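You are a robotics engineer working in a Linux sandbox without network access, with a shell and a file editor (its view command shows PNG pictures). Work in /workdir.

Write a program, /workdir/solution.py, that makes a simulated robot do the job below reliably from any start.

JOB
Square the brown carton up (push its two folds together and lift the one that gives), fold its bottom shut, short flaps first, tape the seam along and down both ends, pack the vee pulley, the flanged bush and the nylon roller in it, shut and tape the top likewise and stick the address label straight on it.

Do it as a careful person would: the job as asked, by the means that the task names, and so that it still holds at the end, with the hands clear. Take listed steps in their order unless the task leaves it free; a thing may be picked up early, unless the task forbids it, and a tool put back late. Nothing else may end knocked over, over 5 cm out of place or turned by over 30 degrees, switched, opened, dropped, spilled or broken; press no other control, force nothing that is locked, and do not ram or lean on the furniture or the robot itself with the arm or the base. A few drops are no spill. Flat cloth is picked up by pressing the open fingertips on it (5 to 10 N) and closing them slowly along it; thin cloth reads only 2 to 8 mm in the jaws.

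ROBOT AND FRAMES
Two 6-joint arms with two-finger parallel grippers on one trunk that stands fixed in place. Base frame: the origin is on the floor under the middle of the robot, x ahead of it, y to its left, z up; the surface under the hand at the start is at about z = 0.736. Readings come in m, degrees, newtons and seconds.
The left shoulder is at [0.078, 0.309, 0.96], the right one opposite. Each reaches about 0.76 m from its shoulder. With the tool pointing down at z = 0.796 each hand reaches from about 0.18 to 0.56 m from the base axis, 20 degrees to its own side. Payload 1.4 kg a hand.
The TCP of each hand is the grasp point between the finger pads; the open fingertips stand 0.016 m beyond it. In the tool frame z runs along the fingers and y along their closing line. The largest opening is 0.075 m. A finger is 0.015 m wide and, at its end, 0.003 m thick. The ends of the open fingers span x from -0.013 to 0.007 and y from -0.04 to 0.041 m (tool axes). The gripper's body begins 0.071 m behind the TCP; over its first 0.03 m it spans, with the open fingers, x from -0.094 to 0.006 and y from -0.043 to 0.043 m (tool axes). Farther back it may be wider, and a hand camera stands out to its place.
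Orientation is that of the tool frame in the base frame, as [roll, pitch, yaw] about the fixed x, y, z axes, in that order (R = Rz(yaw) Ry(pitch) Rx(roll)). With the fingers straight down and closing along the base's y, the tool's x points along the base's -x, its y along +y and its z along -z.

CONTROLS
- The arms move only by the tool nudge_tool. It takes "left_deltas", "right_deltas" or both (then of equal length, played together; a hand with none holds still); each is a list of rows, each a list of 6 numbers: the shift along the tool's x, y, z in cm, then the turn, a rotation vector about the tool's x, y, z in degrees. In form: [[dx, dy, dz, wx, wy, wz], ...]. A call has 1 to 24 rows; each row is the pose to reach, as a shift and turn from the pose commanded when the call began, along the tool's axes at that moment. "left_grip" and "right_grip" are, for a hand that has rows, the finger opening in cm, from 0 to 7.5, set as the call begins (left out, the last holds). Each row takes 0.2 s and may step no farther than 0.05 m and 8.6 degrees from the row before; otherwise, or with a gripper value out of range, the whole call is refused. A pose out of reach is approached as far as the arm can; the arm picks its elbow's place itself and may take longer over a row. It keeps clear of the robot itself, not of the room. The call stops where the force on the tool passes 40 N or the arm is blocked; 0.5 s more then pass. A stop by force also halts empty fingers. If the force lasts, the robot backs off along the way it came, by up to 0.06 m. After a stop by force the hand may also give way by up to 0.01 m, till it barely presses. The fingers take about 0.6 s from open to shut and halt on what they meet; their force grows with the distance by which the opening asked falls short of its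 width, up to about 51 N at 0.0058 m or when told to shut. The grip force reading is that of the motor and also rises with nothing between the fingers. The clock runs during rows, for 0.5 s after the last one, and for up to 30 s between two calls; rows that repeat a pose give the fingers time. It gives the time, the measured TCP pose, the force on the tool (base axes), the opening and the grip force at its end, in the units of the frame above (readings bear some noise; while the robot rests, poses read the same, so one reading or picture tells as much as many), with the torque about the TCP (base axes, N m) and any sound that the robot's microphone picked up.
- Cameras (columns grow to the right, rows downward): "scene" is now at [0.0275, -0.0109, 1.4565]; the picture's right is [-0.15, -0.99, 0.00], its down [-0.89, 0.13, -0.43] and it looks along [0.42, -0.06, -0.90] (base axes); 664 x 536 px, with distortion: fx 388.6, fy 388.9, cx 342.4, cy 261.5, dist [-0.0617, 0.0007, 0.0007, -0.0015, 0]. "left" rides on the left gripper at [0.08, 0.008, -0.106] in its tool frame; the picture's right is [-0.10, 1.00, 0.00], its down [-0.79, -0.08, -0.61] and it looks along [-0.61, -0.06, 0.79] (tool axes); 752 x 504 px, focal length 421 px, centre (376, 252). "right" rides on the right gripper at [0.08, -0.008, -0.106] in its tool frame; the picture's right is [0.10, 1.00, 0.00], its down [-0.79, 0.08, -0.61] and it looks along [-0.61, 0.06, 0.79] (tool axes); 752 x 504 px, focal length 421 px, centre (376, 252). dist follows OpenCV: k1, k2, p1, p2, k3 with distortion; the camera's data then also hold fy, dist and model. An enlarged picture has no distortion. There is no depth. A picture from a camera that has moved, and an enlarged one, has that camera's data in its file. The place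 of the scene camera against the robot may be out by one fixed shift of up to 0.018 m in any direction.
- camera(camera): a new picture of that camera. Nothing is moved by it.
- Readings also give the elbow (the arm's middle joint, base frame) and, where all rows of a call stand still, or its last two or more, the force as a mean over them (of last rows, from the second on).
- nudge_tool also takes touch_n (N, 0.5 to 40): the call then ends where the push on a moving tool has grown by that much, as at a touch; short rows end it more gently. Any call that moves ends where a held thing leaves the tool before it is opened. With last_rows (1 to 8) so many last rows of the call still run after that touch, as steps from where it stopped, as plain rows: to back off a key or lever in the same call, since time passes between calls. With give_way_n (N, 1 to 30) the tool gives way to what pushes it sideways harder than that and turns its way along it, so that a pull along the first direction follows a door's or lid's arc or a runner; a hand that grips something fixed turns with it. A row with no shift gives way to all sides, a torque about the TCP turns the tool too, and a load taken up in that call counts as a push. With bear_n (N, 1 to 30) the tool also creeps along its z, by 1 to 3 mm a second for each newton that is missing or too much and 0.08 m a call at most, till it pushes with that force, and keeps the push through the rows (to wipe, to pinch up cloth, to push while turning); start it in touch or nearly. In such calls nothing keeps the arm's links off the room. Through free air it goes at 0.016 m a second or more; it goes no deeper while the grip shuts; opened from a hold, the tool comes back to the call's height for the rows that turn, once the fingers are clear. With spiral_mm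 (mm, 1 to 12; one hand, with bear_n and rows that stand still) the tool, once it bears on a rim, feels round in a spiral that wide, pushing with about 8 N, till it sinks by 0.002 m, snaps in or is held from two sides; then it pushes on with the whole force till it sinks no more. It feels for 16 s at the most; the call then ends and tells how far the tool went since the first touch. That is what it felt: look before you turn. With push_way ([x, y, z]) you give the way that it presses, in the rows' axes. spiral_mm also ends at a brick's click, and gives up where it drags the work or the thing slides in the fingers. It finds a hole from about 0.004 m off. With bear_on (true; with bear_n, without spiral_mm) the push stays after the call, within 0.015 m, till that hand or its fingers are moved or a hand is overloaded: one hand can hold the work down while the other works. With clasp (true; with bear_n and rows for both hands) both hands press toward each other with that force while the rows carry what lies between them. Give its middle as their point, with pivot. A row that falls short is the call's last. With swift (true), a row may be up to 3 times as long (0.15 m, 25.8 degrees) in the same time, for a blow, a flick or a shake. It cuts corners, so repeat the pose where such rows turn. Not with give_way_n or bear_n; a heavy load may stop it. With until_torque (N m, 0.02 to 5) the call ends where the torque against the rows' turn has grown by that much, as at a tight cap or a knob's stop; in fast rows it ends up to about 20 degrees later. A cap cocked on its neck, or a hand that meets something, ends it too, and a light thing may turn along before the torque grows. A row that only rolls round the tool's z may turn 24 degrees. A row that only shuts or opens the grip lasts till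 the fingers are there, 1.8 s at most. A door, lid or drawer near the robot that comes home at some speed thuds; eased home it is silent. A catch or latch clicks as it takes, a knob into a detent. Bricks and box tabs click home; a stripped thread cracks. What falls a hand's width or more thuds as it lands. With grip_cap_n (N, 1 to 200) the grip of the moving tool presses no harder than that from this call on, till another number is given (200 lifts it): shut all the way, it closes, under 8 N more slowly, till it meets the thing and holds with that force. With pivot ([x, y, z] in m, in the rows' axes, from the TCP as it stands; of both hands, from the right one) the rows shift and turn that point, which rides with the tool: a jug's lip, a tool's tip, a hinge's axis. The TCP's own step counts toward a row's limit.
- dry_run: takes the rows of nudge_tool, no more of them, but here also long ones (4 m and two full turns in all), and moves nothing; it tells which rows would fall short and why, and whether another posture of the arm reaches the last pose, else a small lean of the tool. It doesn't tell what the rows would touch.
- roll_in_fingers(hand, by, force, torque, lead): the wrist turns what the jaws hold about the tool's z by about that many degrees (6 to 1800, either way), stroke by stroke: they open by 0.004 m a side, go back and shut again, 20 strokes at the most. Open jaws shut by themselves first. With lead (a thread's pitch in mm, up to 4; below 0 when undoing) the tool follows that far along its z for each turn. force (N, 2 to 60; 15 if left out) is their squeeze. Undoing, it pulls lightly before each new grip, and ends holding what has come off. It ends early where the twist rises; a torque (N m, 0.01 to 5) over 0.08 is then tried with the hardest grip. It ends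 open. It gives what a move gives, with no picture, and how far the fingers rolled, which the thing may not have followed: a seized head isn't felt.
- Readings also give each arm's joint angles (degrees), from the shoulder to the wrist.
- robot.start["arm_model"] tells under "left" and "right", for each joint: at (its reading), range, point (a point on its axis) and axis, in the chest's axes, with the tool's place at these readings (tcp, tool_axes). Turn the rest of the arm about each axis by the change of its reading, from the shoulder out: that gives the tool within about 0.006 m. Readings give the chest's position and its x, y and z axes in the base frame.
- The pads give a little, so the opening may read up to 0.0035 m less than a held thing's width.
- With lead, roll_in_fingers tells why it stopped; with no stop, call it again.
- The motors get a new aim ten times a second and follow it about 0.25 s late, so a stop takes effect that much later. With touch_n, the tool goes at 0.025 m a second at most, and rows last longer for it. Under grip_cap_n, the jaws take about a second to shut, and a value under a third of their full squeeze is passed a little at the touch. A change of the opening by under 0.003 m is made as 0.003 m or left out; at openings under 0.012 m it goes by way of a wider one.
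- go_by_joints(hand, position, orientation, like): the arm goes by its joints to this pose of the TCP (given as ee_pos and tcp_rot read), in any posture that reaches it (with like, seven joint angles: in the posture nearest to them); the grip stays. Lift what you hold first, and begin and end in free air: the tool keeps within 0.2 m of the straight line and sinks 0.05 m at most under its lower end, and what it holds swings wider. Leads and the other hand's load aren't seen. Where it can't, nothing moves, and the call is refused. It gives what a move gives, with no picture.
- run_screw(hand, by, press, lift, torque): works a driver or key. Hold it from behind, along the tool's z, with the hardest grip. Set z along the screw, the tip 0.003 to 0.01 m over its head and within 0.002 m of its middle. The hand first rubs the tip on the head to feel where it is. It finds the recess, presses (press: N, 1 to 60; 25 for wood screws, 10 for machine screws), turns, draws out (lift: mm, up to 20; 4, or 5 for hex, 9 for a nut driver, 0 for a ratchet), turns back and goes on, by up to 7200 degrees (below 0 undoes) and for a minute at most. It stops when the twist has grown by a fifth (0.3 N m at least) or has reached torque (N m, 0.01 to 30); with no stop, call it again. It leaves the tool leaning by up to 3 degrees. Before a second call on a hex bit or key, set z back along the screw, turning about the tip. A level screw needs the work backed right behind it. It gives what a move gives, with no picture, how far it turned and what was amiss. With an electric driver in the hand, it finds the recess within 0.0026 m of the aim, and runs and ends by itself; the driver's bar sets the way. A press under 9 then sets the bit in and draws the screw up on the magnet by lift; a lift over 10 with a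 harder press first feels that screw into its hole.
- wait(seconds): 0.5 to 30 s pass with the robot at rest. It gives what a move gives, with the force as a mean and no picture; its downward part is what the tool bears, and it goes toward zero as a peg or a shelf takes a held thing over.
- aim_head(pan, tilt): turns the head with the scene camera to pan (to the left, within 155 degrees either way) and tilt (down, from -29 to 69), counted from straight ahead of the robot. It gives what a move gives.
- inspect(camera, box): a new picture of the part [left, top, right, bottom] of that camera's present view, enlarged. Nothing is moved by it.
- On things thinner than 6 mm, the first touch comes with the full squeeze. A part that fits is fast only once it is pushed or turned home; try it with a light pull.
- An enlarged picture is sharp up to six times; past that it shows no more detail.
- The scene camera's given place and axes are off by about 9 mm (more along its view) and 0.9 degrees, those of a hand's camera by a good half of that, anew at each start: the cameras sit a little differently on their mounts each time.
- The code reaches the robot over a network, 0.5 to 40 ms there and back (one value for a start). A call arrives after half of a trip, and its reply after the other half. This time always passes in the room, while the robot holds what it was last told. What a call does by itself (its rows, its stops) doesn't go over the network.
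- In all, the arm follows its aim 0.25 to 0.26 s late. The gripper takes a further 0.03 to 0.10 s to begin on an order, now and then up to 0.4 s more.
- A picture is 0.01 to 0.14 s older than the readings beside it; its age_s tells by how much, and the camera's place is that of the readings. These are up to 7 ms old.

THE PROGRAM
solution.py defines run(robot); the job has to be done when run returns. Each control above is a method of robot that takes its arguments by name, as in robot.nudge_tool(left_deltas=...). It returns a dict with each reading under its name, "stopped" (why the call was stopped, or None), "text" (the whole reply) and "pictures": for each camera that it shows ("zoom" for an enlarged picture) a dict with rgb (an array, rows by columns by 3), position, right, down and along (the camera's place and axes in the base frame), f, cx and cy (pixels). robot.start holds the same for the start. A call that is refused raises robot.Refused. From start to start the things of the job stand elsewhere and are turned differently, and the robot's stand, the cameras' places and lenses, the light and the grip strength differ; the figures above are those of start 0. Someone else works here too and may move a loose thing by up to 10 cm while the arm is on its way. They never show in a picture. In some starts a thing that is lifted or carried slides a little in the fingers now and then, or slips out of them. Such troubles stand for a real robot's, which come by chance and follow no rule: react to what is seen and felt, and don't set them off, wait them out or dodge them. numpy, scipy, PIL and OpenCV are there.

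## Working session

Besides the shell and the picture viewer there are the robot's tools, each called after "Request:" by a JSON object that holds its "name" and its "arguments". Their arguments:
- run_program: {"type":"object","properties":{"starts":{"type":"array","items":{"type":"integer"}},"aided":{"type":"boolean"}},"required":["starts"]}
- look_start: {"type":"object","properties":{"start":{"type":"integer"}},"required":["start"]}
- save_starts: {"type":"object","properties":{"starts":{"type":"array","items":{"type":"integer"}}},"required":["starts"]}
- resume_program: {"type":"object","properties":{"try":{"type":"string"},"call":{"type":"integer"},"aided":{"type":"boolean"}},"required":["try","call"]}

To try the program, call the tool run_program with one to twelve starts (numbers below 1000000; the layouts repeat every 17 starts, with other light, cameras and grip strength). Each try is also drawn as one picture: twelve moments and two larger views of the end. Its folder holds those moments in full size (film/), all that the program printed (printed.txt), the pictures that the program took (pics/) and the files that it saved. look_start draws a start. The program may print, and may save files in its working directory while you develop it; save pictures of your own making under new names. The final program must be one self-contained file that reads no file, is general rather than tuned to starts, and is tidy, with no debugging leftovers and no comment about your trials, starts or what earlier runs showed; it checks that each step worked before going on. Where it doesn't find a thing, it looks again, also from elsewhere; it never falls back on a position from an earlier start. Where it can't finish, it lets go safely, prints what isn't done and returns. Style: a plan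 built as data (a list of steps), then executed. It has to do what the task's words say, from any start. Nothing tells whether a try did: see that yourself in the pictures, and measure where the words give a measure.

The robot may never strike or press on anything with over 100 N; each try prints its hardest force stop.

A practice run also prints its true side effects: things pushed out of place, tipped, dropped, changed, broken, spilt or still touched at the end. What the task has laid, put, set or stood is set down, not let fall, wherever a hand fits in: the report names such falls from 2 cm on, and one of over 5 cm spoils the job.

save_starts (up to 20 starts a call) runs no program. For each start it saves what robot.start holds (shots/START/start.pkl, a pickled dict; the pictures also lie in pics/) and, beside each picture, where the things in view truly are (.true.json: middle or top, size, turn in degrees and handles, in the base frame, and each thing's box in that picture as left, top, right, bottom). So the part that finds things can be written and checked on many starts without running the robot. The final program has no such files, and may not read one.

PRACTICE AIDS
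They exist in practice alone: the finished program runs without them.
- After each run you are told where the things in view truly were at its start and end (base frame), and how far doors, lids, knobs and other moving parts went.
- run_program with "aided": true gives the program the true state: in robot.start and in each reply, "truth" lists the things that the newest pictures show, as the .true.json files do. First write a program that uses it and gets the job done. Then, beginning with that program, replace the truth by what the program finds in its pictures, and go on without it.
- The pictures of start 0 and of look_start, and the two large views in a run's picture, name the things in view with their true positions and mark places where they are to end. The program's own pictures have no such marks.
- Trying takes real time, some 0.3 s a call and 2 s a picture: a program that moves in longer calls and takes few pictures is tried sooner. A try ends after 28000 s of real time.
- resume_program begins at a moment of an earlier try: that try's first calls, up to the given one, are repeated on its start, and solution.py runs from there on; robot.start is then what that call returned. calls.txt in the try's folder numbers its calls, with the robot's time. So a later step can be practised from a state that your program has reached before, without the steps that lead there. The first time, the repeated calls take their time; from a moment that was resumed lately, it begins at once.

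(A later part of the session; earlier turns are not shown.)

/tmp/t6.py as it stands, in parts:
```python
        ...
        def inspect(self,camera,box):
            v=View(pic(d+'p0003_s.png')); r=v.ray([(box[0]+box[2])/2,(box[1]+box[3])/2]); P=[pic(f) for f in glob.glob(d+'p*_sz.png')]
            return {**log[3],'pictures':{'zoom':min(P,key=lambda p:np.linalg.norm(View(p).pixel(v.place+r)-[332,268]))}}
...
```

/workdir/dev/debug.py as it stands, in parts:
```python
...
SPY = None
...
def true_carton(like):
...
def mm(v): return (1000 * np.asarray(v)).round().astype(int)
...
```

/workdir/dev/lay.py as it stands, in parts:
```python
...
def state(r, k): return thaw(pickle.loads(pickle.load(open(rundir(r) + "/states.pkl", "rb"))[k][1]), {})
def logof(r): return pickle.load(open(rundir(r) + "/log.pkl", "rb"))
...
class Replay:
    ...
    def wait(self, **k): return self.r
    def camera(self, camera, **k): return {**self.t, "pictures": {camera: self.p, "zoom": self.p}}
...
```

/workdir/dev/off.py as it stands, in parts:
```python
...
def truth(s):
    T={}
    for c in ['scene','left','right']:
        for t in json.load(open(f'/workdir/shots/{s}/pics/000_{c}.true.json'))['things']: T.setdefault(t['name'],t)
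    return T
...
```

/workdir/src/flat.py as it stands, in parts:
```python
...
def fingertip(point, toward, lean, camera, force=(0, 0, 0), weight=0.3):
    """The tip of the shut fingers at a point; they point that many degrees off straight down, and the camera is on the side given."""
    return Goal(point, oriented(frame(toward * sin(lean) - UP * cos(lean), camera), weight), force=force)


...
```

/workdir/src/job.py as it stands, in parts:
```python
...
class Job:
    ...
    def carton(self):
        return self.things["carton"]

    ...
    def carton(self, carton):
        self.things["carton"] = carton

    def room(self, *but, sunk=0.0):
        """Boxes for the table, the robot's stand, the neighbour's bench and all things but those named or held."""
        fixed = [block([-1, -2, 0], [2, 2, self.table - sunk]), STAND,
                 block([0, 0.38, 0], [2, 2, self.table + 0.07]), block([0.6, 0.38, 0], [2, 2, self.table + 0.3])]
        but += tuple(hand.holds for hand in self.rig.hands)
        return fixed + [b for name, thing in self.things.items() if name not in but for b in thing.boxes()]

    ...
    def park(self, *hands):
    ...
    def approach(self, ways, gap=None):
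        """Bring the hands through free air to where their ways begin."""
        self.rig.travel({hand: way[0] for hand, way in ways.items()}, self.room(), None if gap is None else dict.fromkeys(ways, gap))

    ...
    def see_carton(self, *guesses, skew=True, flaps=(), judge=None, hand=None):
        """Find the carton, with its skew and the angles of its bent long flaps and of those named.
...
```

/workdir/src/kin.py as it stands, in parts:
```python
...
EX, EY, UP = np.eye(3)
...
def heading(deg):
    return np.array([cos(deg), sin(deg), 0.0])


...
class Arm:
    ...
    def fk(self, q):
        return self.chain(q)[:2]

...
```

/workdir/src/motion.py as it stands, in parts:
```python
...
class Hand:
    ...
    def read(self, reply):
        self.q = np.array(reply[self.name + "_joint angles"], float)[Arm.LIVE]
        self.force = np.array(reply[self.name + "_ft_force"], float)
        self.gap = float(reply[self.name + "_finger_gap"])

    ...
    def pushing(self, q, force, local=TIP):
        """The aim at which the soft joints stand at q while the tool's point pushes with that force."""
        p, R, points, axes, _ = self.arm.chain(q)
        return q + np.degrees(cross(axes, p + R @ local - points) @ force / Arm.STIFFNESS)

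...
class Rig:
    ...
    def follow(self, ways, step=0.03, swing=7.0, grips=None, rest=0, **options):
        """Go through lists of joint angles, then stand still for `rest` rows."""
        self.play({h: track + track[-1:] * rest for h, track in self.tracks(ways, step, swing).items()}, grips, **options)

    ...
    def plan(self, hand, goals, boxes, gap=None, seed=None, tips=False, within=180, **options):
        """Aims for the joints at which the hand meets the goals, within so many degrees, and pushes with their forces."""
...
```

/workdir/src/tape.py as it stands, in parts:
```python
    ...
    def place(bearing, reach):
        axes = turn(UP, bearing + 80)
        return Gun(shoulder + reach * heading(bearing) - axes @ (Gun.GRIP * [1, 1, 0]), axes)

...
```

Request:
{"name": "resume_program", "arguments": {"try": "086_start23", "call": 645, "aided": true}}

```text
start 23: the program crashed; ended at 1330 s after 2 calls; force stops 0; side effects: pk carton back top is still touched; pk gun is still touched; picture: runs/088_start23/film.png
truly, at the start (base frame, m): brown carton middle [0.444, -0.187, 0.735], turned -96.0 degrees; vee pulley middle [0.332, 0.139, 0.748], turned -128.0 degrees; brown carton inside top [0.403, -0.182, 0.812], turned -96.0 degrees; flanged bush middle [0.434, 0.184, 0.749], turned 146.0 degrees; nylon roller middle [0.451, 0.069, 0.75], turned -34.0 degrees; address label middle [0.555, 0.074, 0.809], turned -75.0 degrees; brown carton left bottom flap middle [0.366, -0.148, 0.742], turned to 0.0 degrees (shut 90.0, open 0.0); brown carton front bottom flap middle [0.359, -0.178, 0.735], turned to 0.0 degrees (shut 90.0, open 0.0); top nut middle [0.378, 0.557, 0.741], turned 94.0 degrees; die spring middle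 [0.485, 0.524, 0.759], turned -86.0 degrees; brown carton left wall middle [0.448, -0.157, 0.742], turned to 2.0 degrees (shut 90.0, open 0.0); brown carton back bottom flap middle [0.343, -0.327, 0.745], turned to 0.0 degrees (shut 90.0, open 0.0); brown carton back wall middle [0.429, -0.336, 0.745], turned to 178.0 degrees (shut 90.0, open 0.0); brown carton left top flap middle [0.53, -0.165, 0.742], turned to 0.0 degrees (shut 90.0, open 0.0); backing plate middle [0.468, 0.643, 0.744], turned -89.0 degrees; brown carton front top flap middle [0.53, -0.196, 0.735], turned to 0.0 degrees (shut 90.0, open 0.0)
truly, at the end (base frame, m): nylon roller middle [0.407, -0.018, 0.779], turned -82.0 degrees; address label middle [0.555, 0.074, 0.809], turned -75.0 degrees; red tape gun middle [0.287, 0.055, 0.934], turned -43.0 degrees; brown carton right top flap middle [0.399, -0.009, 0.853], turned to 89.9 degrees (shut 90.0, open 0.0); brown carton back top flap middle [0.474, -0.022, 0.848], turned to 88.6 degrees (shut 90.0, open 0.0); brown carton back wall middle [0.492, 0.013, 0.799], turned to 92.1 degrees (shut 90.0, open 0.0); brown carton right wall middle [0.364, 0.018, 0.815], turned to 87.9 degrees (shut 90.0, open 0.0); brown carton right bottom flap middle [0.389, 0.0, 0.765], turned to 89.7 degrees (shut 90.0, open 0.0); brown carton front top flap middle [0.429, -0.085, 0.846], turned to 90.2 degrees (shut 90.0, open 0.0); label feeder middle [0.587, 0.083, 0.771], turned -75.0 degrees; leaflet middle [0.832, -0.122, 0.866], turned -76.0 degrees
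truly, parts that move: brown carton left bottom flap turns from 90 (shut) to 0 (open) degrees: 0 at the start, 0 to 0 on the way, 0 at the end; brown carton front bottom flap turns from 90 (shut) to 0 (open) degrees: 0 at the start, 0 to 0 on the way, 0 at the end; brown carton left wall turns from 90 (shut) to 0 (open) degrees: 2 at the start, 2 to 2 on the way, 2 at the end; brown carton back bottom flap turns from 90 (shut) to 0 (open) degrees: 0 at the start, 0 to 0 on the way, 0 at the end; brown carton back wall turns from 90 (shut) to 0 (open) degrees: 178 at the start, 92.1 to 178 on the way, 92.1 at the end; brown carton left top flap turns from 90 (shut) to 0 (open) degrees: 0 at the start, 0 to 89.9 on the way, 89.9 at the end; brown carton front top flap turns from 90 (shut) to 0 (open) degrees: 0 at the start, 0 to 90.3 on the way, 90.2 at the end; brown carton back top flap turns from 90 (shut) to 0 (open) degrees: 88.6 at the start, 88.6 to 88.6 on the way, 88.6 at the end
[[0.399, -0.11, 0.798]] 0.0122 [0.4495, 0.0441, 0.8775] None
Traceback (most recent call last):
  File "solution.py", line 8, in run
    raise SystemError("look only")
SystemError: look only
```

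```bash
cd /workdir && grep -n "def fingertip" -A6 src/*.py && cat > dev/x6.py <<'EOF'

def experiment(job):
    rig, left = job.rig, job.rig.left
    job.park(); carton = job.see_carton()
    def z(): return SPY.truth["brown carton"]["centre"]
    first = True
    for lean, across, press in [(52, 0.064, 16), (52, 0.064, 20), (52, 0.064, 25), (45, 0.06, 25), (30, 0.06, 25), (52, 0.064, 31), (30, 0.06, 31)]:
        goals = [fingertip(carton.rim + carton.axes @ [-0.06, across, height], -carton.w, lean, -carton.u, -f * UP) for height, f in ((0.02, 0), (0.004, 0), (0.002, press))]
        way = rig.plan(left, goals, job.room("carton"), gap=0)
        job.approach({left: way}, 0) if first else rig.follow({left: way[:1]})
        first = False
        z0 = np.array(z())
        rig.follow({left: way[1:]}, step=0.012)
        held = left.aim
        rig.follow({left: [left.pushing(held, f * carton.u) for f in (-4, 4, -4, 0)]}, step=0.008, rest=10)
        tip = mm((left.place() - carton.rim) @ carton.axes); F = left.force; z1 = np.array(z())
        job.eyes.robot.inspect(camera="left", box=[310, 150, 430, 240])
        rig.follow({left: way[1::-1]}, step=0.015)
        print(lean, across, press, tip, F, mm(z1 - z0), mm(z() - z0))
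        if abs(z() - z0).max() > 0.004: break
    job.robot.aim_head(pan=-150, tilt=-20); job.robot.camera(camera="scene")
    raise SystemError("look only")
PLAN[22] = ("x", experiment)
EOF
python dev/build.py 86_25:22 +x6
```

```text
src/eyes.py:94:    def fingertips(self, hand, views):
src/eyes.py-95-        """Where the hand's camera shows the two open fingertips: as the tops of what is dark in most pictures."""
src/eyes.py-96-        dark = np.median([tones(view.rgb)[..., 0] for view in views], axis=0) < self.wood[hand][0] - 0.55
src/eyes.py-97-        dark, found = np.argwhere(grown(grown(dark, -1), 1))[:, ::-1], []
src/eyes.py-98-        for expected in views[0].posed(*self.mounts[hand]).pixel(self.FINGERTIPS):
src/eyes.py-99-            near = dark[np.linalg.norm(dark - expected, axis=1) < 55]
src/eyes.py-100-            if not len(near):
--
src/flat.py:4:def fingertip(point, toward, lean, camera, force=(0, 0, 0), weight=0.3):
src/flat.py-5-    """The tip of the shut fingers at a point; they point that many degrees off straight down, and the camera is on the side given."""
src/flat.py-6-    return Goal(point, oriented(frame(toward * sin(lean) - UP * cos(lean), camera), weight), force=force)
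src/flat.py-7-
src/flat.py-8-
src/flat.py-9-def dragged(carton, goal, share):
src/flat.py-10-    centre, axes = blend((carton.centre, carton.axes), (goal.centre, goal.axes), share)
resume 086_start25 call 644
```

Request:
{"name": "resume_program", "arguments": {"try": "086_start25", "call": 644, "aided": true}}

```text
start 25: the program crashed; ended at 1405 s after 46 calls; force stops 0; side effects: none; picture: runs/089_start25/film.png
truly, at the start (base frame, m): brown carton middle [0.426, -0.151, 0.732], turned -70.0 degrees; vee pulley middle [0.6, -0.032, 0.745], turned -5.0 degrees; brown carton inside top [0.386, -0.165, 0.809], turned -70.0 degrees; flanged bush middle [0.339, 0.172, 0.746], turned -66.0 degrees; nylon roller middle [0.383, 0.05, 0.747], turned 35.0 degrees; address label middle [0.515, 0.106, 0.806], turned -89.0 degrees; brown carton left bottom flap middle [0.338, -0.151, 0.739], turned to 0.0 degrees (shut 90.0, open 0.0); brown carton front bottom flap middle [0.344, -0.181, 0.732], turned to 0.0 degrees (shut 90.0, open 0.0); brown carton left wall middle [0.415, -0.123, 0.739], turned to 2.0 degrees (shut 90.0, open 0.0); brown carton left top flap middle [0.493, -0.095, 0.739], turned to 0.0 degrees (shut 90.0, open 0.0); brown carton back bottom flap middle [0.395, -0.321, 0.742], turned to 0.0 degrees (shut 90.0, open 0.0); brown carton front top flap middle [0.507, -0.122, 0.732], turned to 0.0 degrees (shut 90.0, open 0.0); brown carton back wall middle [0.477, -0.292, 0.742], turned to 178.0 degrees (shut 90.0, open 0.0); label feeder middle [0.548, 0.106, 0.768], turned -89.0 degrees; brown carton back top flap middle [0.558, -0.263, 0.742], turned to 0.0 degrees (shut 90.0, open 0.0); red tape gun middle [0.439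, -0.491, 0.76], turned 14.0 degrees
truly, at the end (base frame, m): brown carton middle [0.368, -0.142, 0.781], turned 131.0 degrees; vee pulley middle [0.466, -0.144, 0.752], turned -15.0 degrees; flanged bush middle [0.425, -0.098, 0.749], turned -88.0 degrees; nylon roller middle [0.387, -0.055, 0.754], turned 66.0 degrees; address label middle [0.515, 0.106, 0.806], turned -89.0 degrees; brown carton back top flap middle [0.451, -0.062, 0.829], turned to 89.9 degrees (shut 90.0, open 0.0); brown carton back wall middle [0.479, -0.037, 0.781], turned to 92.2 degrees (shut 90.0, open 0.0); brown carton front top flap middle [0.396, -0.117, 0.829], turned to 90.0 degrees (shut 90.0, open 0.0); brown carton back bottom flap middle [0.451, -0.062, 0.732], turned to 90.0 degrees (shut 90.0, open 0.0); brown carton left top flap middle [0.468, -0.142, 0.825], turned to 89.7 degrees (shut 90.0, open 0.0); brown carton front bottom flap middle [0.396, -0.117, 0.732], turned to 90.0 degrees (shut 90.0, open 0.0); label feeder middle [0.548, 0.106, 0.768], turned -89.0 degrees; brown carton left bottom flap middle [0.468, -0.142, 0.736], turned to 89.7 degrees (shut 90.0, open 0.0); brown carton left wall middle [0.494, -0.17, 0.781], turned to 87.8 degrees (shut 90.0, open 0.0); red tape gun middle [0.401, -0.498, 0.76], turned 44.0 degrees; leaflet middle [0.724, -0.317, 0.863], turned -91.0 degrees
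truly, parts that move: brown carton left bottom flap turns from 90 (shut) to 0 (open) degrees: 0 at the start, -5.5 to 156.8 on the way, 89.7 at the end; brown carton front bottom flap turns from 90 (shut) to 0 (open) degrees: 0 at the start, -0.4 to 90.5 on the way, 90 at the end; brown carton left wall turns from 90 (shut) to 0 (open) degrees: 2 at the start, 2 to 135 on the way, 87.8 at the end; brown carton left top flap turns from 90 (shut) to 0 (open) degrees: 0 at the start, -0.6 to 139.8 on the way, 89.7 at the end; brown carton back bottom flap turns from 90 (shut) to 0 (open) degrees: 0 at the start, -25.1 to 90.5 on the way, 90 at the end; brown carton front top flap turns from 90 (shut) to 0 (open) degrees: 0 at the start, -1.3 to 90.3 on the way, 90 at the end; brown carton back wall turns from 90 (shut) to 0 (open) degrees: 178 at the start, 45 to 178 on the way, 92.2 at the end; brown carton back top flap turns from 90 (shut) to 0 (open) degrees: 0 at the start, -4.5 to 89.9 on the way, 89.9 at the end
52 0.064 16 [-60  67   1] [-0.8  0.8 15.8] [0 0 0] [0 0 0]
52 0.064 20 [-61  67   0] [ 1.3  1.4 19.6] [0 0 0] [0 0 0]
52 0.064 25 [-62  67  -2] [-0.4  1.6 24.3] [0 0 0] [0 0 0]
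45 0.06 25 [-61  63  -1] [ 0.7  0.4 24.8] [0 0 0] [0 0 0]
30 0.06 25 [-64  61   0] [-0.8  0.7 24.1] [0 0 0] [0 0 0]
52 0.064 31 [-62  65  -4] [-1.   0.9 28.6] [0 0 0] [0 1 3]
30 0.06 31 [-61  62  -2] [-2.2  2.  28.3] [0 0 0] [0 0 0]
Traceback (most recent call last):
  File "solution.py", line 2471, in run
    _run(robot)
    ~~~~^^^^^^^
  File "solution.py", line 2380, in run
    trouble = attempt(job, *step)
  File "solution.py", line 2366, in attempt
    action(job, *details)
    ~~~~~~^^^^^^^^^^^^^^^
  File "solution.py", line 2582, in experiment
    raise SystemError("look only")
SystemError: look only
```

```bash
cd /workdir && python - <<'EOF'
exec(open("/workdir/dev/lay.py").read())
log={k:(a,x) for k,_,a,x in logof("86_23")}
open("solution.py","w").write(f'''
import cv2, numpy as np
def run(robot):
    def tell(r): print([t["centre"] for t in r["truth"] if t["name"]=="brown carton"], r["left_finger_gap"], r["left_ee_pos"], r["left_ft_force"], r["stopped"])
    def shot(t): cv2.imwrite(f"p000{{t}}_l.png", np.asarray(robot.inspect(camera="left",box=[310, 160, 430, 240])["pictures"]["zoom"]["rgb"])[...,::-1])
    rows={log[646][0]["left_deltas"]!r}
    shot(1)
    tell(robot.nudge_tool(left_deltas=rows[:8]))
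    shot(2)
    tell(robot.nudge_tool(left_deltas=[[0]*6]*3, left_grip=2))
    robot.wait(seconds=5)
    cv2.imwrite("p0003_l.png", np.asarray(robot.inspect(camera="left",box=[310, 160, 430, 240])["pictures"]["zoom"]["rgb"])[...,::-1])
    tell(robot.nudge_tool(left_deltas=[[0,0,0,0,0,8*k] for k in (1,2,3,2,1,0,-1,-2,-3,-2,-1,0)]))
    robot.aim_head(pan=-150, tilt=-20)
    raise SystemError("look only")
''')
EOF
```

```text
(no output)
```

Request:
{"name": "resume_program", "arguments": {"try": "086_start23", "call": 645, "aided": true}}

```text
start 23: the program crashed; ended at 1339 s after 8 calls; force stops 0; side effects: pk gun is still touched; picture: runs/090_start23/film.png
truly, at the start (base frame, m): brown carton middle [0.444, -0.187, 0.735], turned -96.0 degrees; vee pulley middle [0.332, 0.139, 0.748], turned -128.0 degrees; brown carton inside top [0.403, -0.182, 0.812], turned -96.0 degrees; flanged bush middle [0.434, 0.184, 0.749], turned 146.0 degrees; nylon roller middle [0.451, 0.069, 0.75], turned -34.0 degrees; address label middle [0.555, 0.074, 0.809], turned -75.0 degrees; brown carton left bottom flap middle [0.366, -0.148, 0.742], turned to 0.0 degrees (shut 90.0, open 0.0); brown carton front bottom flap middle [0.359, -0.178, 0.735], turned to 0.0 degrees (shut 90.0, open 0.0); top nut middle [0.378, 0.557, 0.741], turned 94.0 degrees; die spring middle [0.485, 0.524, 0.759], turned -86.0 degrees; brown carton left wall middle [0.448, -0.157, 0.742], turned to 2.0 degrees (shut 90.0, open 0.0); brown carton back bottom flap middle [0.343, -0.327, 0.745], turned to 0.0 degrees (shut 90.0, open 0.0); brown carton back wall middle [0.429, -0.336, 0.745], turned to 178.0 degrees (shut 90.0, open 0.0); brown carton left top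 flap middle [0.53, -0.165, 0.742], turned to 0.0 degrees (shut 90.0, open 0.0); backing plate middle [0.468, 0.643, 0.744], turned -89.0 degrees; brown carton front top flap middle [0.53, -0.196, 0.735], turned to 0.0 degrees (shut 90.0, open 0.0)
truly, at the end (base frame, m): nylon roller middle [0.401, -0.022, 0.757], turned -96.0 degrees; address label middle [0.555, 0.074, 0.809], turned -75.0 degrees; red tape gun middle [0.287, 0.055, 0.934], turned -43.0 degrees; brown carton right top flap middle [0.39, -0.002, 0.828], turned to 89.9 degrees (shut 90.0, open 0.0); brown carton back top flap middle [0.46, -0.033, 0.833], turned to 88.6 degrees (shut 90.0, open 0.0); brown carton back wall middle [0.49, -0.01, 0.784], turned to 92.1 degrees (shut 90.0, open 0.0); brown carton right wall middle [0.367, 0.028, 0.784], turned to 87.9 degrees (shut 90.0, open 0.0); brown carton front top flap middle [0.401, -0.083, 0.832], turned to 90.2 degrees (shut 90.0, open 0.0); brown carton right bottom flap middle [0.39, -0.002, 0.739], turned to 89.7 degrees (shut 90.0, open 0.0); label feeder middle [0.587, 0.083, 0.771], turned -75.0 degrees; leaflet middle [0.832, -0.122, 0.866], turned -76.0 degrees
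truly, parts that move: brown carton left bottom flap turns from 90 (shut) to 0 (open) degrees: 0 at the start, 0 to 0 on the way, 0 at the end; brown carton front bottom flap turns from 90 (shut) to 0 (open) degrees: 0 at the start, 0 to 0 on the way, 0 at the end; brown carton left wall turns from 90 (shut) to 0 (open) degrees: 2 at the start, 2 to 2 on the way, 2 at the end; brown carton back bottom flap turns from 90 (shut) to 0 (open) degrees: 0 at the start, 0 to 0 on the way, 0 at the end; brown carton back wall turns from 90 (shut) to 0 (open) degrees: 178 at the start, 92.1 to 178 on the way, 92.1 at the end; brown carton left top flap turns from 90 (shut) to 0 (open) degrees: 0 at the start, 0 to 89.9 on the way, 89.9 at the end; brown carton front top flap turns from 90 (shut) to 0 (open) degrees: 0 at the start, 0 to 90.3 on the way, 90.2 at the end; brown carton back top flap turns from 90 (shut) to 0 (open) degrees: 88.6 at the start, 88.6 to 88.6 on the way, 88.6 at the end
[[0.38, -0.127, 0.79]] 0.0 [0.4393, 0.0308, 0.8567] [-3.8, -0.7, -3.5] None
[[0.385, -0.123, 0.786]] 0.0202 [0.4391, 0.0312, 0.8604] [-0.2, -0.8, -2.1] None
[[0.37, -0.106, 0.784]] 0.02 [0.4437, 0.0364, 0.8712] [3.6, -0.7, 0.5] None
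Traceback (most recent call last):
  File "solution.py", line 15, in run
    raise SystemError("look only")
SystemError: look only
```

```bash
cd /workdir && python dev/build.py; python - <<'EOF'
import glob,cv2,numpy as np
fs=sorted(glob.glob("runs/090_start23/p000*.png"))+[sorted(glob.glob("runs/089_start25/p*_lz.png"))[i] for i in (0,2,5)]
ims=[cv2.resize(cv2.convertScaleAbs(cv2.imread(f),alpha=2),(420,280)) for f in fs]
cv2.imwrite("my/a.png",np.vstack([np.hstack(ims[:3]),np.hstack(ims[3:])]))
EOF
```

```text
(no output)
```

View /workdir/my/a.png

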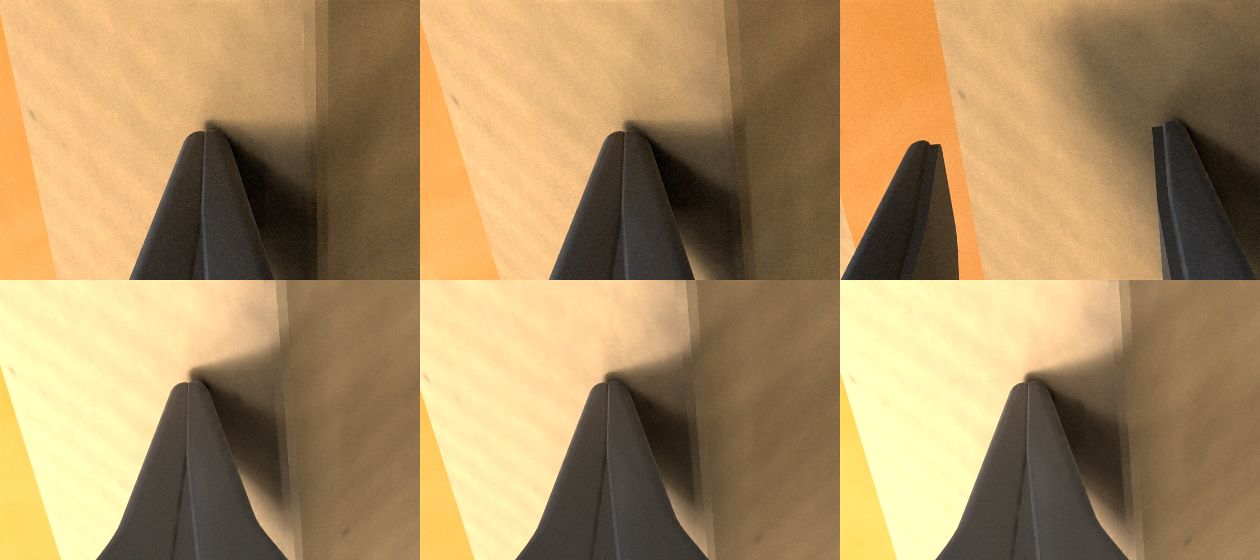

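```bash
cd /workdir && cat > dev/x6.py <<'EOF'

def experiment(job):
    rig, left = job.rig, job.rig.left
    job.park(); carton = job.see_carton()
    def z(): return np.array(SPY.truth["brown carton"]["centre"])
    first = True; rng = np.random.default_rng(1); zz = z()
    for k in range(24):
        gap = 0.0 if k % 2 == 0 else 0.012
        if k % 2 == 0: lean, across, press = rng.uniform(46, 58), rng.uniform(0.055, 0.064), rng.uniform(20, 32)
        goals = [fingertip(carton.rim + (z() - zz) * [1, 1, 0] + carton.axes @ [-0.06, across - gap / 3, height + gap / 3], -carton.w, lean, -carton.u, -f * UP) for height, f in ((0.022, 0), (0.004, 0), (0.002, press))]
        way = rig.plan(left, goals, job.room("carton"), gap=0)
        job.approach({left: way}, 0) if first else rig.follow({left: way[:1]}, grips={left: gap}, rest=3)
        first = False
        z0 = z()
        rig.follow({left: way[1:]}, step=0.012)
        held = left.aim
        rig.follow({left: [left.pushing(held, f * carton.u) for f in (-4, 4, -4, 0)]}, step=0.008, rest=3)
        rig.wait(10)
        tip = mm((left.place() - carton.rim) @ carton.axes); F = left.force
        rig.follow({left: way[1::-1]}, step=0.015)
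        d = z() - z0
        rig.follow({left: [way[0] + [0, 0, 0, 0, 0, a] for a in (15, -15, 0)]})
        print(gap, round(lean), round(press), tip[1:], mm(d), mm(z() - z0))
    job.robot.aim_head(pan=-150, tilt=-20); job.robot.camera(camera="scene")
    raise SystemError("look only")
PLAN[22] = ("x", experiment)
EOF
python dev/build.py 86_25:22 +x6
```

```text
resume 086_start25 call 644
```

Request:
{"name": "resume_program", "arguments": {"try": "086_start25", "call": 644, "aided": true}}

```text
start 25: the program crashed; ended at 1947 s after 172 calls; force stops 0; side effects: none; picture: runs/091_start25/film.png
truly, at the start (base frame, m): brown carton middle [0.426, -0.151, 0.732], turned -70.0 degrees; vee pulley middle [0.6, -0.032, 0.745], turned -5.0 degrees; brown carton inside top [0.386, -0.165, 0.809], turned -70.0 degrees; flanged bush middle [0.339, 0.172, 0.746], turned -66.0 degrees; nylon roller middle [0.383, 0.05, 0.747], turned 35.0 degrees; address label middle [0.515, 0.106, 0.806], turned -89.0 degrees; brown carton left bottom flap middle [0.338, -0.151, 0.739], turned to 0.0 degrees (shut 90.0, open 0.0); brown carton front bottom flap middle [0.344, -0.181, 0.732], turned to 0.0 degrees (shut 90.0, open 0.0); brown carton left wall middle [0.415, -0.123, 0.739], turned to 2.0 degrees (shut 90.0, open 0.0); brown carton left top flap middle [0.493, -0.095, 0.739], turned to 0.0 degrees (shut 90.0, open 0.0); brown carton back bottom flap middle [0.395, -0.321, 0.742], turned to 0.0 degrees (shut 90.0, open 0.0); brown carton front top flap middle [0.507, -0.122, 0.732], turned to 0.0 degrees (shut 90.0, open 0.0); brown carton back wall middle [0.477, -0.292, 0.742], turned to 178.0 degrees (shut 90.0, open 0.0); label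 feeder middle [0.548, 0.106, 0.768], turned -89.0 degrees; brown carton back top flap middle [0.558, -0.263, 0.742], turned to 0.0 degrees (shut 90.0, open 0.0); red tape gun middle [0.439, -0.491, 0.76], turned 14.0 degrees
truly, at the end (base frame, m): brown carton middle [0.365, -0.087, 0.781], turned 110.0 degrees; address label middle [0.515, 0.106, 0.806], turned -89.0 degrees; brown carton right top flap middle [0.413, 0.007, 0.825], turned to 90.0 degrees (shut 90.0, open 0.0); brown carton right wall middle [0.399, 0.042, 0.781], turned to 87.8 degrees (shut 90.0, open 0.0); brown carton back top flap middle [0.471, -0.042, 0.829], turned to 90.3 degrees (shut 90.0, open 0.0); brown carton front top flap middle [0.401, -0.074, 0.829], turned to 89.1 degrees (shut 90.0, open 0.0); brown carton back wall middle [0.507, -0.029, 0.781], turned to 92.2 degrees (shut 90.0, open 0.0); label feeder middle [0.548, 0.106, 0.768], turned -89.0 degrees; brown carton left top flap middle [0.459, -0.123, 0.825], turned to 90.2 degrees (shut 90.0, open 0.0); brown carton left wall middle [0.473, -0.158, 0.781], turned to 87.8 degrees (shut 90.0, open 0.0); red tape gun middle [0.401, -0.498, 0.76], turned 44.0 degrees; die spring middle [0.485, 0.476, 0.756], turned -91.0 degrees
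truly, parts that move: brown carton left bottom flap turns from 90 (shut) to 0 (open) degrees: 0 at the start, 0 to 0 on the way, 0 at the end; brown carton front bottom flap turns from 90 (shut) to 0 (open) degrees: 0 at the start, 0 to 0 on the way, 0 at the end; brown carton left wall turns from 90 (shut) to 0 (open) degrees: 2 at the start, 2 to 87.8 on the way, 87.8 at the end; brown carton left top flap turns from 90 (shut) to 0 (open) degrees: 0 at the start, 0 to 90.3 on the way, 90.2 at the end; brown carton back bottom flap turns from 90 (shut) to 0 (open) degrees: 0 at the start, 0 to 0 on the way, 0 at the end; brown carton front top flap turns from 90 (shut) to 0 (open) degrees: 0 at the start, 0 to 90.2 on the way, 89.1 at the end; brown carton back wall turns from 90 (shut) to 0 (open) degrees: 178 at the start, 92.2 to 178 on the way, 92.2 at the end; brown carton back top flap turns from 90 (shut) to 0 (open) degrees: 0 at the start, 0 to 90.4 on the way, 90.3 at the end
0.0 52 22 [65 -1] [0 1 2] [4 9 0]
0.012 52 22 [70  4] [0 0 2] [-3 12  0]
0.0 57 25 [75 -2] [-2  0  2] [1 2 4]
0.012 57 25 [76  3] [ 1  1 -1] [-4  1  3]
0.0 56 27 [78 -3] [ 0  1 -5] [ 3  7 -7]
0.012 56 27 [83  3] [-2  1  1] [-10  12   0]
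0.0 46 26 [89 -2] [0 0 0] [0 0 0]
0.012 46 26 [86  2] [0 0 0] [0 0 0]
0.0 50 24 [89 -2] [0 0 0] [0 0 0]
0.012 50 24 [85  4] [0 0 0] [0 0 0]
0.0 51 25 [82 -2] [0 1 2] [1 4 0]
0.012 51 25 [83  3] [-1  1  1] [-4  4  0]
0.0 48 29 [88 -3] [0 0 0] [0 0 0]
0.012 48 29 [84  2] [0 0 0] [0 0 0]
0.0 49 32 [89 -3] [0 0 0] [0 0 0]
0.012 49 32 [87  1] [0 0 0] [0 0 0]
0.0 58 26 [95 -8] [ 1 -1  3] [7 3 0]
0.012 58 26 [95  1] [0 0 0] [0 0 0]
0.0 49 32 [96 -4] [0 0 0] [0 0 0]
0.012 49 32 [90  0] [0 0 0] [0 0 0]
0.0 52 27 [93 -3] [0 0 0] [0 0 0]
0.012 52 27 [91  1] [0 0 0] [0 0 0]
0.0 55 31 [99 -4] [0 0 0] [0 0 0]
0.012 55 31 [95  0] [0 0 0] [0 0 0]
Traceback (most recent call last):
  File "solution.py", line 2471, in run
    _run(robot)
    ~~~~^^^^^^^
  File "solution.py", line 2380, in run
    trouble = attempt(job, *step)
  File "solution.py", line 2366, in attempt
    action(job, *details)
    ~~~~~~^^^^^^^^^^^^^^^
  File "solution.py", line 2585, in experiment
    raise SystemError("look only")
SystemError: look only
```

```bash
cd /workdir && grep -n "class Goal" -A22 src/kin.py && cat > dev/x6.py <<'EOF'

def experiment(job):
    rig, left = job.rig, job.rig.left
    job.park(); carton = job.see_carton()
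    def z(): return np.array(SPY.truth["brown carton back top flap"]["centre"])
    first = True; rng = np.random.default_rng(2); zz = z(); out = []
    for k in range(40):
        lean, across, press = rng.uniform(40, 62), rng.uniform(0.04, 0.066), rng.uniform(16, 28)
        def g(height, f, lean=lean): return fingertip(carton.rim + carton.axes @ [-0.06, across, height], -carton.w, lean, -carton.u, -f * UP, 1.0)
        way = rig.plan(left, [g(0.018, 0), g(0.004, 0), g(0.002, press), g(0.004, 0, lean - 10), g(0.018, 0, lean - 10), g(0.004, 0, 20), g(0.018, 0, 20)], job.room("carton"), gap=0)
        job.approach({left: way}, 0) if first else rig.follow({left: way[:1]})
        first = False
        z0 = z()
        rig.follow({left: way[1:3]}, step=0.012)
        held = left.aim
        rig.follow({left: [left.pushing(held, f * carton.u) for f in (-4, 4, -4, 0)]}, step=0.008, rest=3)
        rig.wait(5)
        tip = mm((left.place() - carton.rim) @ carton.axes); true_lean = np.degrees(np.arccos(-left.arm.fk(left.q)[1][2, 2]))
        rig.follow({left: way[1::-1]}, step=0.015)
        d = [mm(z() - z0)[2]]
        for i in (3, 5):
            if d[-1] > 1:
                rig.follow({left: way[i:i + 2]}, step=0.015); d.append(mm(z() - z0)[2])
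        out.append(f"{true_lean:.0f} {press:.0f}N w{tip[1]} {[int(x) for x in d]}")
        if abs(z() - zz).max() > 0.003:
            job.park(); carton = job.see_carton(); zz = z(); first = True
    print("; ".join(sorted(out)))
    job.robot.aim_head(pan=-150, tilt=-20); job.robot.camera(camera="scene")
    raise SystemError("look only")
PLAN[22] = ("x", experiment)
EOF
python dev/build.py 86_25:22 +x6
```

```text
279:class Goal:
280-    """A wish for one moment of a motion.
281-
282-    The tool's point `local` is to lie at `point`. Each entry of `along` and
283-    `across` is (tool vector, room vector, weight in mm a degree): the two are
284-    to be parallel, or square to each other. The point pushes with `force`.
285-    """
286-
287-    def __init__(self, point, along=(), across=(), local=TIP, weight=3.0, force=(0, 0, 0)):
288-        self.point, self.along, self.across = point, list(along), list(across)
289-        self.local, self.weight, self.force = np.asarray(local, float), weight, np.asarray(force, float)
290-
291-
292-def oriented(R, weight):
293-    """Entries of Goal.along that ask for the tool axes R."""
294-    return [(axis, R @ axis, weight * 0.7) for axis in np.eye(3)]
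295-
296-
297-class Planner:
298-    """Finds joint angles for a list of goals by least squares."""
299-
300-    MARGIN = 0.008
301-    JOINT_ROOM = np.array([6, 6, 8, 7, 9, 5])
resume 086_start25 call 644
```

Request:
{"name": "resume_program", "arguments": {"try": "086_start25", "call": 644, "aided": true}}

```text
start 25: the program crashed; ended at 1300 s after 2 calls; force stops 0; side effects: none; picture: runs/092_start25/film.png
truly, at the start (base frame, m): brown carton middle [0.426, -0.151, 0.732], turned -70.0 degrees; vee pulley middle [0.6, -0.032, 0.745], turned -5.0 degrees; brown carton inside top [0.386, -0.165, 0.809], turned -70.0 degrees; flanged bush middle [0.339, 0.172, 0.746], turned -66.0 degrees; nylon roller middle [0.383, 0.05, 0.747], turned 35.0 degrees; address label middle [0.515, 0.106, 0.806], turned -89.0 degrees; brown carton left bottom flap middle [0.338, -0.151, 0.739], turned to 0.0 degrees (shut 90.0, open 0.0); brown carton front bottom flap middle [0.344, -0.181, 0.732], turned to 0.0 degrees (shut 90.0, open 0.0); brown carton left wall middle [0.415, -0.123, 0.739], turned to 2.0 degrees (shut 90.0, open 0.0); brown carton left top flap middle [0.493, -0.095, 0.739], turned to 0.0 degrees (shut 90.0, open 0.0); brown carton back bottom flap middle [0.395, -0.321, 0.742], turned to 0.0 degrees (shut 90.0, open 0.0); brown carton front top flap middle [0.507, -0.122, 0.732], turned to 0.0 degrees (shut 90.0, open 0.0); brown carton back wall middle [0.477, -0.292, 0.742], turned to 178.0 degrees (shut 90.0, open 0.0); label feeder middle [0.548, 0.106, 0.768], turned -89.0 degrees; brown carton back top flap middle [0.558, -0.263, 0.742], turned to 0.0 degrees (shut 90.0, open 0.0); red tape gun middle [0.439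, -0.491, 0.76], turned 14.0 degrees
truly, at the end (base frame, m): brown carton middle [0.369, -0.145, 0.781], turned 131.0 degrees; address label middle [0.515, 0.106, 0.806], turned -89.0 degrees; top nut middle [0.38, 0.518, 0.738], turned 89.0 degrees; die spring middle [0.485, 0.476, 0.756], turned -91.0 degrees; red tape gun middle [0.401, -0.498, 0.76], turned 44.0 degrees; backing plate middle [0.476, 0.596, 0.741], turned -94.0 degrees; headed punch middle [0.576, 0.54, 0.768], turned -91.0 degrees; headed punch middle [0.576, 0.59, 0.768], turned -91.0 degrees; punch block middle [0.576, 0.565, 0.745], turned -91.0 degrees
truly, parts that move: brown carton left bottom flap turns from 90 (shut) to 0 (open) degrees: 0 at the start, 0 to 0 on the way, 0 at the end; brown carton front bottom flap turns from 90 (shut) to 0 (open) degrees: 0 at the start, 0 to 0 on the way, 0 at the end; brown carton left wall turns from 90 (shut) to 0 (open) degrees: 2 at the start, 2 to 2 on the way, 2 at the end; brown carton left top flap turns from 90 (shut) to 0 (open) degrees: 0 at the start, 0 to 0 on the way, 0 at the end; brown carton back bottom flap turns from 90 (shut) to 0 (open) degrees: 0 at the start, 0 to 0 on the way, 0 at the end; brown carton front top flap turns from 90 (shut) to 0 (open) degrees: 0 at the start, 0 to 0 on the way, 0 at the end; brown carton back wall turns from 90 (shut) to 0 (open) degrees: 178 at the start, 178 to 178 on the way, 178 at the end; brown carton back top flap turns from 90 (shut) to 0 (open) degrees: 0 at the start, 0 to 0 on the way, 0 at the end
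Traceback (most recent call last):
  File "solution.py", line 2471, in run
    _run(robot)
    ~~~~^^^^^^^
  File "solution.py", line 2380, in run
    trouble = attempt(job, *step)
  File "solution.py", line 2366, in attempt
    action(job, *details)
    ~~~~~~^^^^^^^^^^^^^^^
  File "solution.py", line 2566, in experiment
    first = True; rng = np.random.default_rng(2); zz = z(); out = []
                                                       ~^^
  File "solution.py", line 2565, in z
    def z(): return np.array(SPY.truth["brown carton back top flap"]["centre"])
                             ~~~~~~~~~^^^^^^^^^^^^^^^^^^^^^^^^^^^^^^
KeyError: 'brown carton back top flap'
```

```bash
cd /workdir && python - <<'EOF'
exec(open("/workdir/dev/lay.py").read())
log={k:x for k,_,a,x in logof("86_23")}
for k in (645,646): print([t for t in log[k]["truth"] if t["name"]=="brown carton"])
EOF
sed -i 's/def z(): return np.array(SPY.truth\["brown carton back top flap"\]\["centre"\])/def z(): t = SPY.truth["brown carton"]; return np.r_[t["centre"][:2], abs(wrap(t["tilt"], 90)) \/ 1000]/' dev/x6.py; grep -n "def wrap" -A3 src/kin.py; python dev/build.py 86_25:22 +x6
```

```text
[{'name': 'brown carton', 'centre': [0.376, -0.138, 0.784], 'size': [0.21, 0.096, 0.004], 'yaw': 137.0, 'tilt': 90, 'foot_top_z': [0.736, 0.832]}]
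[{'name': 'brown carton', 'centre': [0.39, -0.11, 0.802], 'size': [0.21, 0.096, 0.004], 'yaw': 138.0, 'tilt': 90, 'foot_top_z': [0.735, 0.87]}]
40:def wrap(deg, period=360):
41-    return (deg + period / 2) % period - period / 2
42-
43-
resume 086_start25 call 644
```

```bash
cd /workdir && sed -i 's/abs(wrap(t\["tilt"\], 90)) \/ 1000\]/abs(wrap(t["tilt"], 90)) \/ 1000 + t["foot_top_z"][1]]/' dev/x6.py; python dev/build.py 86_25:22 +x6
```

```text
resume 086_start25 call 644
```

Request:
{"name": "resume_program", "arguments": {"try": "086_start25", "call": 644, "aided": true}}

```text
start 25: the program crashed; ended at 2048 s after 257 calls; force stops 0; side effects: none; picture: runs/093_start25/film.png
truly, at the start (base frame, m): brown carton middle [0.426, -0.151, 0.732], turned -70.0 degrees; vee pulley middle [0.6, -0.032, 0.745], turned -5.0 degrees; brown carton inside top [0.386, -0.165, 0.809], turned -70.0 degrees; flanged bush middle [0.339, 0.172, 0.746], turned -66.0 degrees; nylon roller middle [0.383, 0.05, 0.747], turned 35.0 degrees; address label middle [0.515, 0.106, 0.806], turned -89.0 degrees; brown carton left bottom flap middle [0.338, -0.151, 0.739], turned to 0.0 degrees (shut 90.0, open 0.0); brown carton front bottom flap middle [0.344, -0.181, 0.732], turned to 0.0 degrees (shut 90.0, open 0.0); brown carton left wall middle [0.415, -0.123, 0.739], turned to 2.0 degrees (shut 90.0, open 0.0); brown carton left top flap middle [0.493, -0.095, 0.739], turned to 0.0 degrees (shut 90.0, open 0.0); brown carton back bottom flap middle [0.395, -0.321, 0.742], turned to 0.0 degrees (shut 90.0, open 0.0); brown carton front top flap middle [0.507, -0.122, 0.732], turned to 0.0 degrees (shut 90.0, open 0.0); brown carton back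 wall middle [0.477, -0.292, 0.742], turned to 178.0 degrees (shut 90.0, open 0.0); label feeder middle [0.548, 0.106, 0.768], turned -89.0 degrees; brown carton back top flap middle [0.558, -0.263, 0.742], turned to 0.0 degrees (shut 90.0, open 0.0); red tape gun middle [0.439, -0.491, 0.76], turned 14.0 degrees
truly, at the end (base frame, m): brown carton middle [0.384, -0.075, 0.781], turned 127.0 degrees; address label middle [0.515, 0.106, 0.806], turned -89.0 degrees; brown carton right top flap middle [0.403, 0.029, 0.825], turned to 90.0 degrees (shut 90.0, open 0.0); brown carton back top flap middle [0.472, -0.001, 0.829], turned to 90.3 degrees (shut 90.0, open 0.0); brown carton back wall middle [0.503, 0.023, 0.781], turned to 92.2 degrees (shut 90.0, open 0.0); brown carton right wall middle [0.378, 0.059, 0.781], turned to 87.8 degrees (shut 90.0, open 0.0); label feeder middle [0.548, 0.106, 0.768], turned -89.0 degrees; brown carton front top flap middle [0.414, -0.052, 0.829], turned to 89.0 degrees (shut 90.0, open 0.0); brown carton left top flap middle [0.484, -0.082, 0.825], turned to 90.0 degrees (shut 90.0, open 0.0); brown carton left wall middle [0.508, -0.111, 0.781], turned to 87.8 degrees (shut 90.0, open 0.0); die spring middle [0.485, 0.476, 0.756], turned -91.0 degrees
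truly, parts that move: brown carton left bottom flap turns from 90 (shut) to 0 (open) degrees: 0 at the start, 0 to 0 on the way, 0 at the end; brown carton front bottom flap turns from 90 (shut) to 0 (open) degrees: 0 at the start, 0 to 0 on the way, 0 at the end; brown carton left wall turns from 90 (shut) to 0 (open) degrees: 2 at the start, 2 to 87.8 on the way, 87.8 at the end; brown carton left top flap turns from 90 (shut) to 0 (open) degrees: 0 at the start, 0 to 90 on the way, 90 at the end; brown carton back bottom flap turns from 90 (shut) to 0 (open) degrees: 0 at the start, 0 to 0 on the way, 0 at the end; brown carton front top flap turns from 90 (shut) to 0 (open) degrees: 0 at the start, 0 to 90.2 on the way, 89 at the end; brown carton back wall turns from 90 (shut) to 0 (open) degrees: 178 at the start, 92.2 to 178 on the way, 92.2 at the end; brown carton back top flap turns from 90 (shut) to 0 (open) degrees: 0 at the start, 0 to 90.3 on the way, 90.3 at the end
35 16N w50 [0]; 35 20N w54 [0]; 35 23N w69 [0]; 37 22N w51 [0]; 37 24N w44 [0]; 37 26N w44 [0]; 38 20N w57 [0]; 38 23N w48 [0]; 38 24N w55 [0]; 39 24N w67 [0]; 39 25N w59 [0]; 40 25N w68 [0]; 41 22N w67 [0]; 42 19N w44 [0]; 42 19N w56 [0]; 42 23N w68 [0]; 43 20N w48 [0]; 43 23N w65 [0]; 43 26N w50 [0]; 43 26N w65 [0]; 44 19N w68 [0]; 45 17N w58 [0]; 45 18N w44 [0]; 45 25N w65 [0]; 45 26N w59 [0]; 45 27N w50 [0]; 46 21N w60 [0]; 47 17N w55 [0]; 47 27N w54 [0]; 49 17N w44 [0]; 49 18N w52 [0]; 49 23N w55 [-3]; 50 24N w65 [-6]; 50 26N w64 [0]; 51 17N w45 [0]; 51 18N w56 [0]; 51 24N w53 [0]; 52 21N w57 [0]; 53 19N w42 [0]; 53 20N w52 [0]
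Traceback (most recent call last):
  File "solution.py", line 2471, in run
    _run(robot)
    ~~~~^^^^^^^
  File "solution.py", line 2380, in run
    trouble = attempt(job, *step)
  File "solution.py", line 2366, in attempt
    action(job, *details)
    ~~~~~~^^^^^^^^^^^^^^^
  File "solution.py", line 2589, in experiment
    raise SystemError("look only")
SystemError: look only
```

```bash
cd /workdir && python dev/build.py; python - <<'EOF'
exec(open("/workdir/dev/lay.py").read())
job=state("86_25",22); L=job.rig.left
for r in ("91_25","93_25"):
  log=logof(r); out=[]
  for i,(k,name,a,x) in enumerate(log):
    if name=="wait" and a["seconds"]>=5:
        L.read(x); R=L.arm.fk(L.q)[1]
        def top(x): 
            t={t["name"]:t for t in x.get("truth") or []}.get("brown carton back top flap"); return t and round(1000*(t["foot_top_z"][1]-0.831))
        t={t["name"]:t for t in log[i-1][3]["truth"]}["brown carton back top flap"]
        w=(L.place()-t["centre"])@heading(t["yaw"]-90); u=(L.place()-t["centre"])@heading(t["yaw"]-180)
        out.append(f"{np.degrees(np.arcsin(abs(R[2,1]))):.0f}/{np.degrees(np.arcsin(R[2,0])):.0f} w{1000*w+37:.0f} u{1000*u:.0f}:{top(log[i+1][3])}")
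  print("; ".join(out))
EOF
```

```text
Traceback (most recent call last):
  File "<stdin>", line 11, in <module>
KeyError: 'yaw'
```

```bash
cd /workdir && python - <<'EOF'
exec(open("/workdir/dev/lay.py").read())
job=state("86_25",22); L=job.rig.left
class S: truth={}; fresh={}; n=0
SPY=S
for r in ("91_25","93_25"):
  log=logof(r); out=[]; C=[]
  for k,name,a,x in log:
    if x.get("truth"): S.fresh={t["name"]:t for t in x["truth"]}; S.truth.update(S.fresh)
    C.append(true_carton(job.carton) if x.get("truth") else None)
  for i,(k,name,a,x) in enumerate(log):
    if name=="wait" and a["seconds"]>=5:
        L.read(x); R=L.arm.fk(L.q)[1]; c,d=C[i-1],C[i+1]
        p=mm((L.place()-c.rim)@c.axes) if c else [0,0]
        out.append(f"{np.degrees(np.arcsin(abs(R[2,1]))):.0f}/{np.degrees(np.arcsin(R[2,0])):.0f} u{p[0]} w{p[1]}:{d and round(np.degrees(np.arccos(min(1,d.n[2]))))}")
  print("; ".join(out))
EOF
```

```text
47/-10 u-62 w66:1; 46/-10 u-69 w60:1; 50/-10 u-81 w50:1; 49/-10 u-80 w45:0; 49/-9 u-81 w49:1; 48/-10 u-84 w46:1; 40/-8 u-101 w40:0; 40/-8 u-99 w37:0; 44/-8 u-101 w39:0; 44/-9 u-98 w37:0; 45/-8 u-99 w33:1; 44/-9 u-97 w31:1; 42/-8 u-103 w32:0; 42/-8 u-102 w28:0; 43/-8 u-103 w33:0; 43/-8 u-103 w32:0; 48/-8 u-113 w36:2; 49/-10 u-107 w29:0; 42/-9 u-107 w29:0; 42/-8 u-107 w24:0; 45/-8 u-108 w26:0; 44/-9 u-105 w25:0; 47/-10 u-108 w32:0; 46/-10 u-107 w29:0
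41/-8 u-63 w51:0; 38/-9 u-63 w60:0; 40/-8 u-64 w45:0; 50/-10 u-62 w57:0; 44/-9 u-64 w61:0; 48/-10 u-64 w62:0; 41/-11 u-60 w51:0; 42/-12 u-61 w68:0; 39/-12 u-61 w70:0; 47/-11 u-62 w47:0; 36/-12 u-61 w70:0; 49/-12 u-62 w60:0; 42/-12 u-61 w59:0; 40/-13 u-62 w68:0; 48/-12 u-62 w56:0; 39/-12 u-58 w56:0; 35/-11 u-60 w46:0; 40/-13 u-63 w67:0; 39/-13 u-62 w70:0; 47/-12 u-62 w54:0; 36/-11 u-59 w50:0; 36/-10 u-61 w46:0; 35/-11 u-60 w53:0; 44/-12 u-62 w56:0; 46/-12 u-62 w56:0; 41/-13 u-59 w62:0; 45/-13 u-63 w56:0; 37/-13 u-63 w69:0; 33/-11 u-62 w51:0; 48/-12 u-62 w46:0; 50/-13 u-62 w53:0; 33/-11 u-58 w54:0; 42/-12 u-61 w45:0; 35/-13 u-61 w57:0; 43/-13 u-62 w51:0; 50/-12 u-62 w43:0; 42/-13 u-59 w57:0; 35/-11 u-64 w54:0; 47/-13 u-63 w64:0; 32/-12 u-59 w68:0
```

```bash
cd /workdir && python - <<'EOF'
exec(open("/workdir/dev/lay.py").read())
log={k:(a,x) for k,_,a,x in logof("86_23")}
open("solution.py","w").write(f'''
import cv2, numpy as np
def run(robot):
    def tell(r): print([t["centre"] for t in r["truth"] if t["name"]=="brown carton"], r["left_ee_pos"], r["left_ft_force"], r["stopped"])
    rows={log[646][0]["left_deltas"]!r}
    tell(robot.nudge_tool(left_deltas=rows[:5]))
    tell(robot.nudge_tool(left_deltas=[[0,0,0,-4*k,0,0] for k in (1,2,3,4)], pivot=[0,0,0.014]))
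    tell(robot.nudge_tool(left_deltas=[[0,-0.3*k,-1.1*k,0,0,0] for k in (1,2,3)]))
    robot.aim_head(pan=-150, tilt=-20); robot.camera(camera="scene")
    raise SystemExit(1)
''')
EOF
```

```text
(no output)
```

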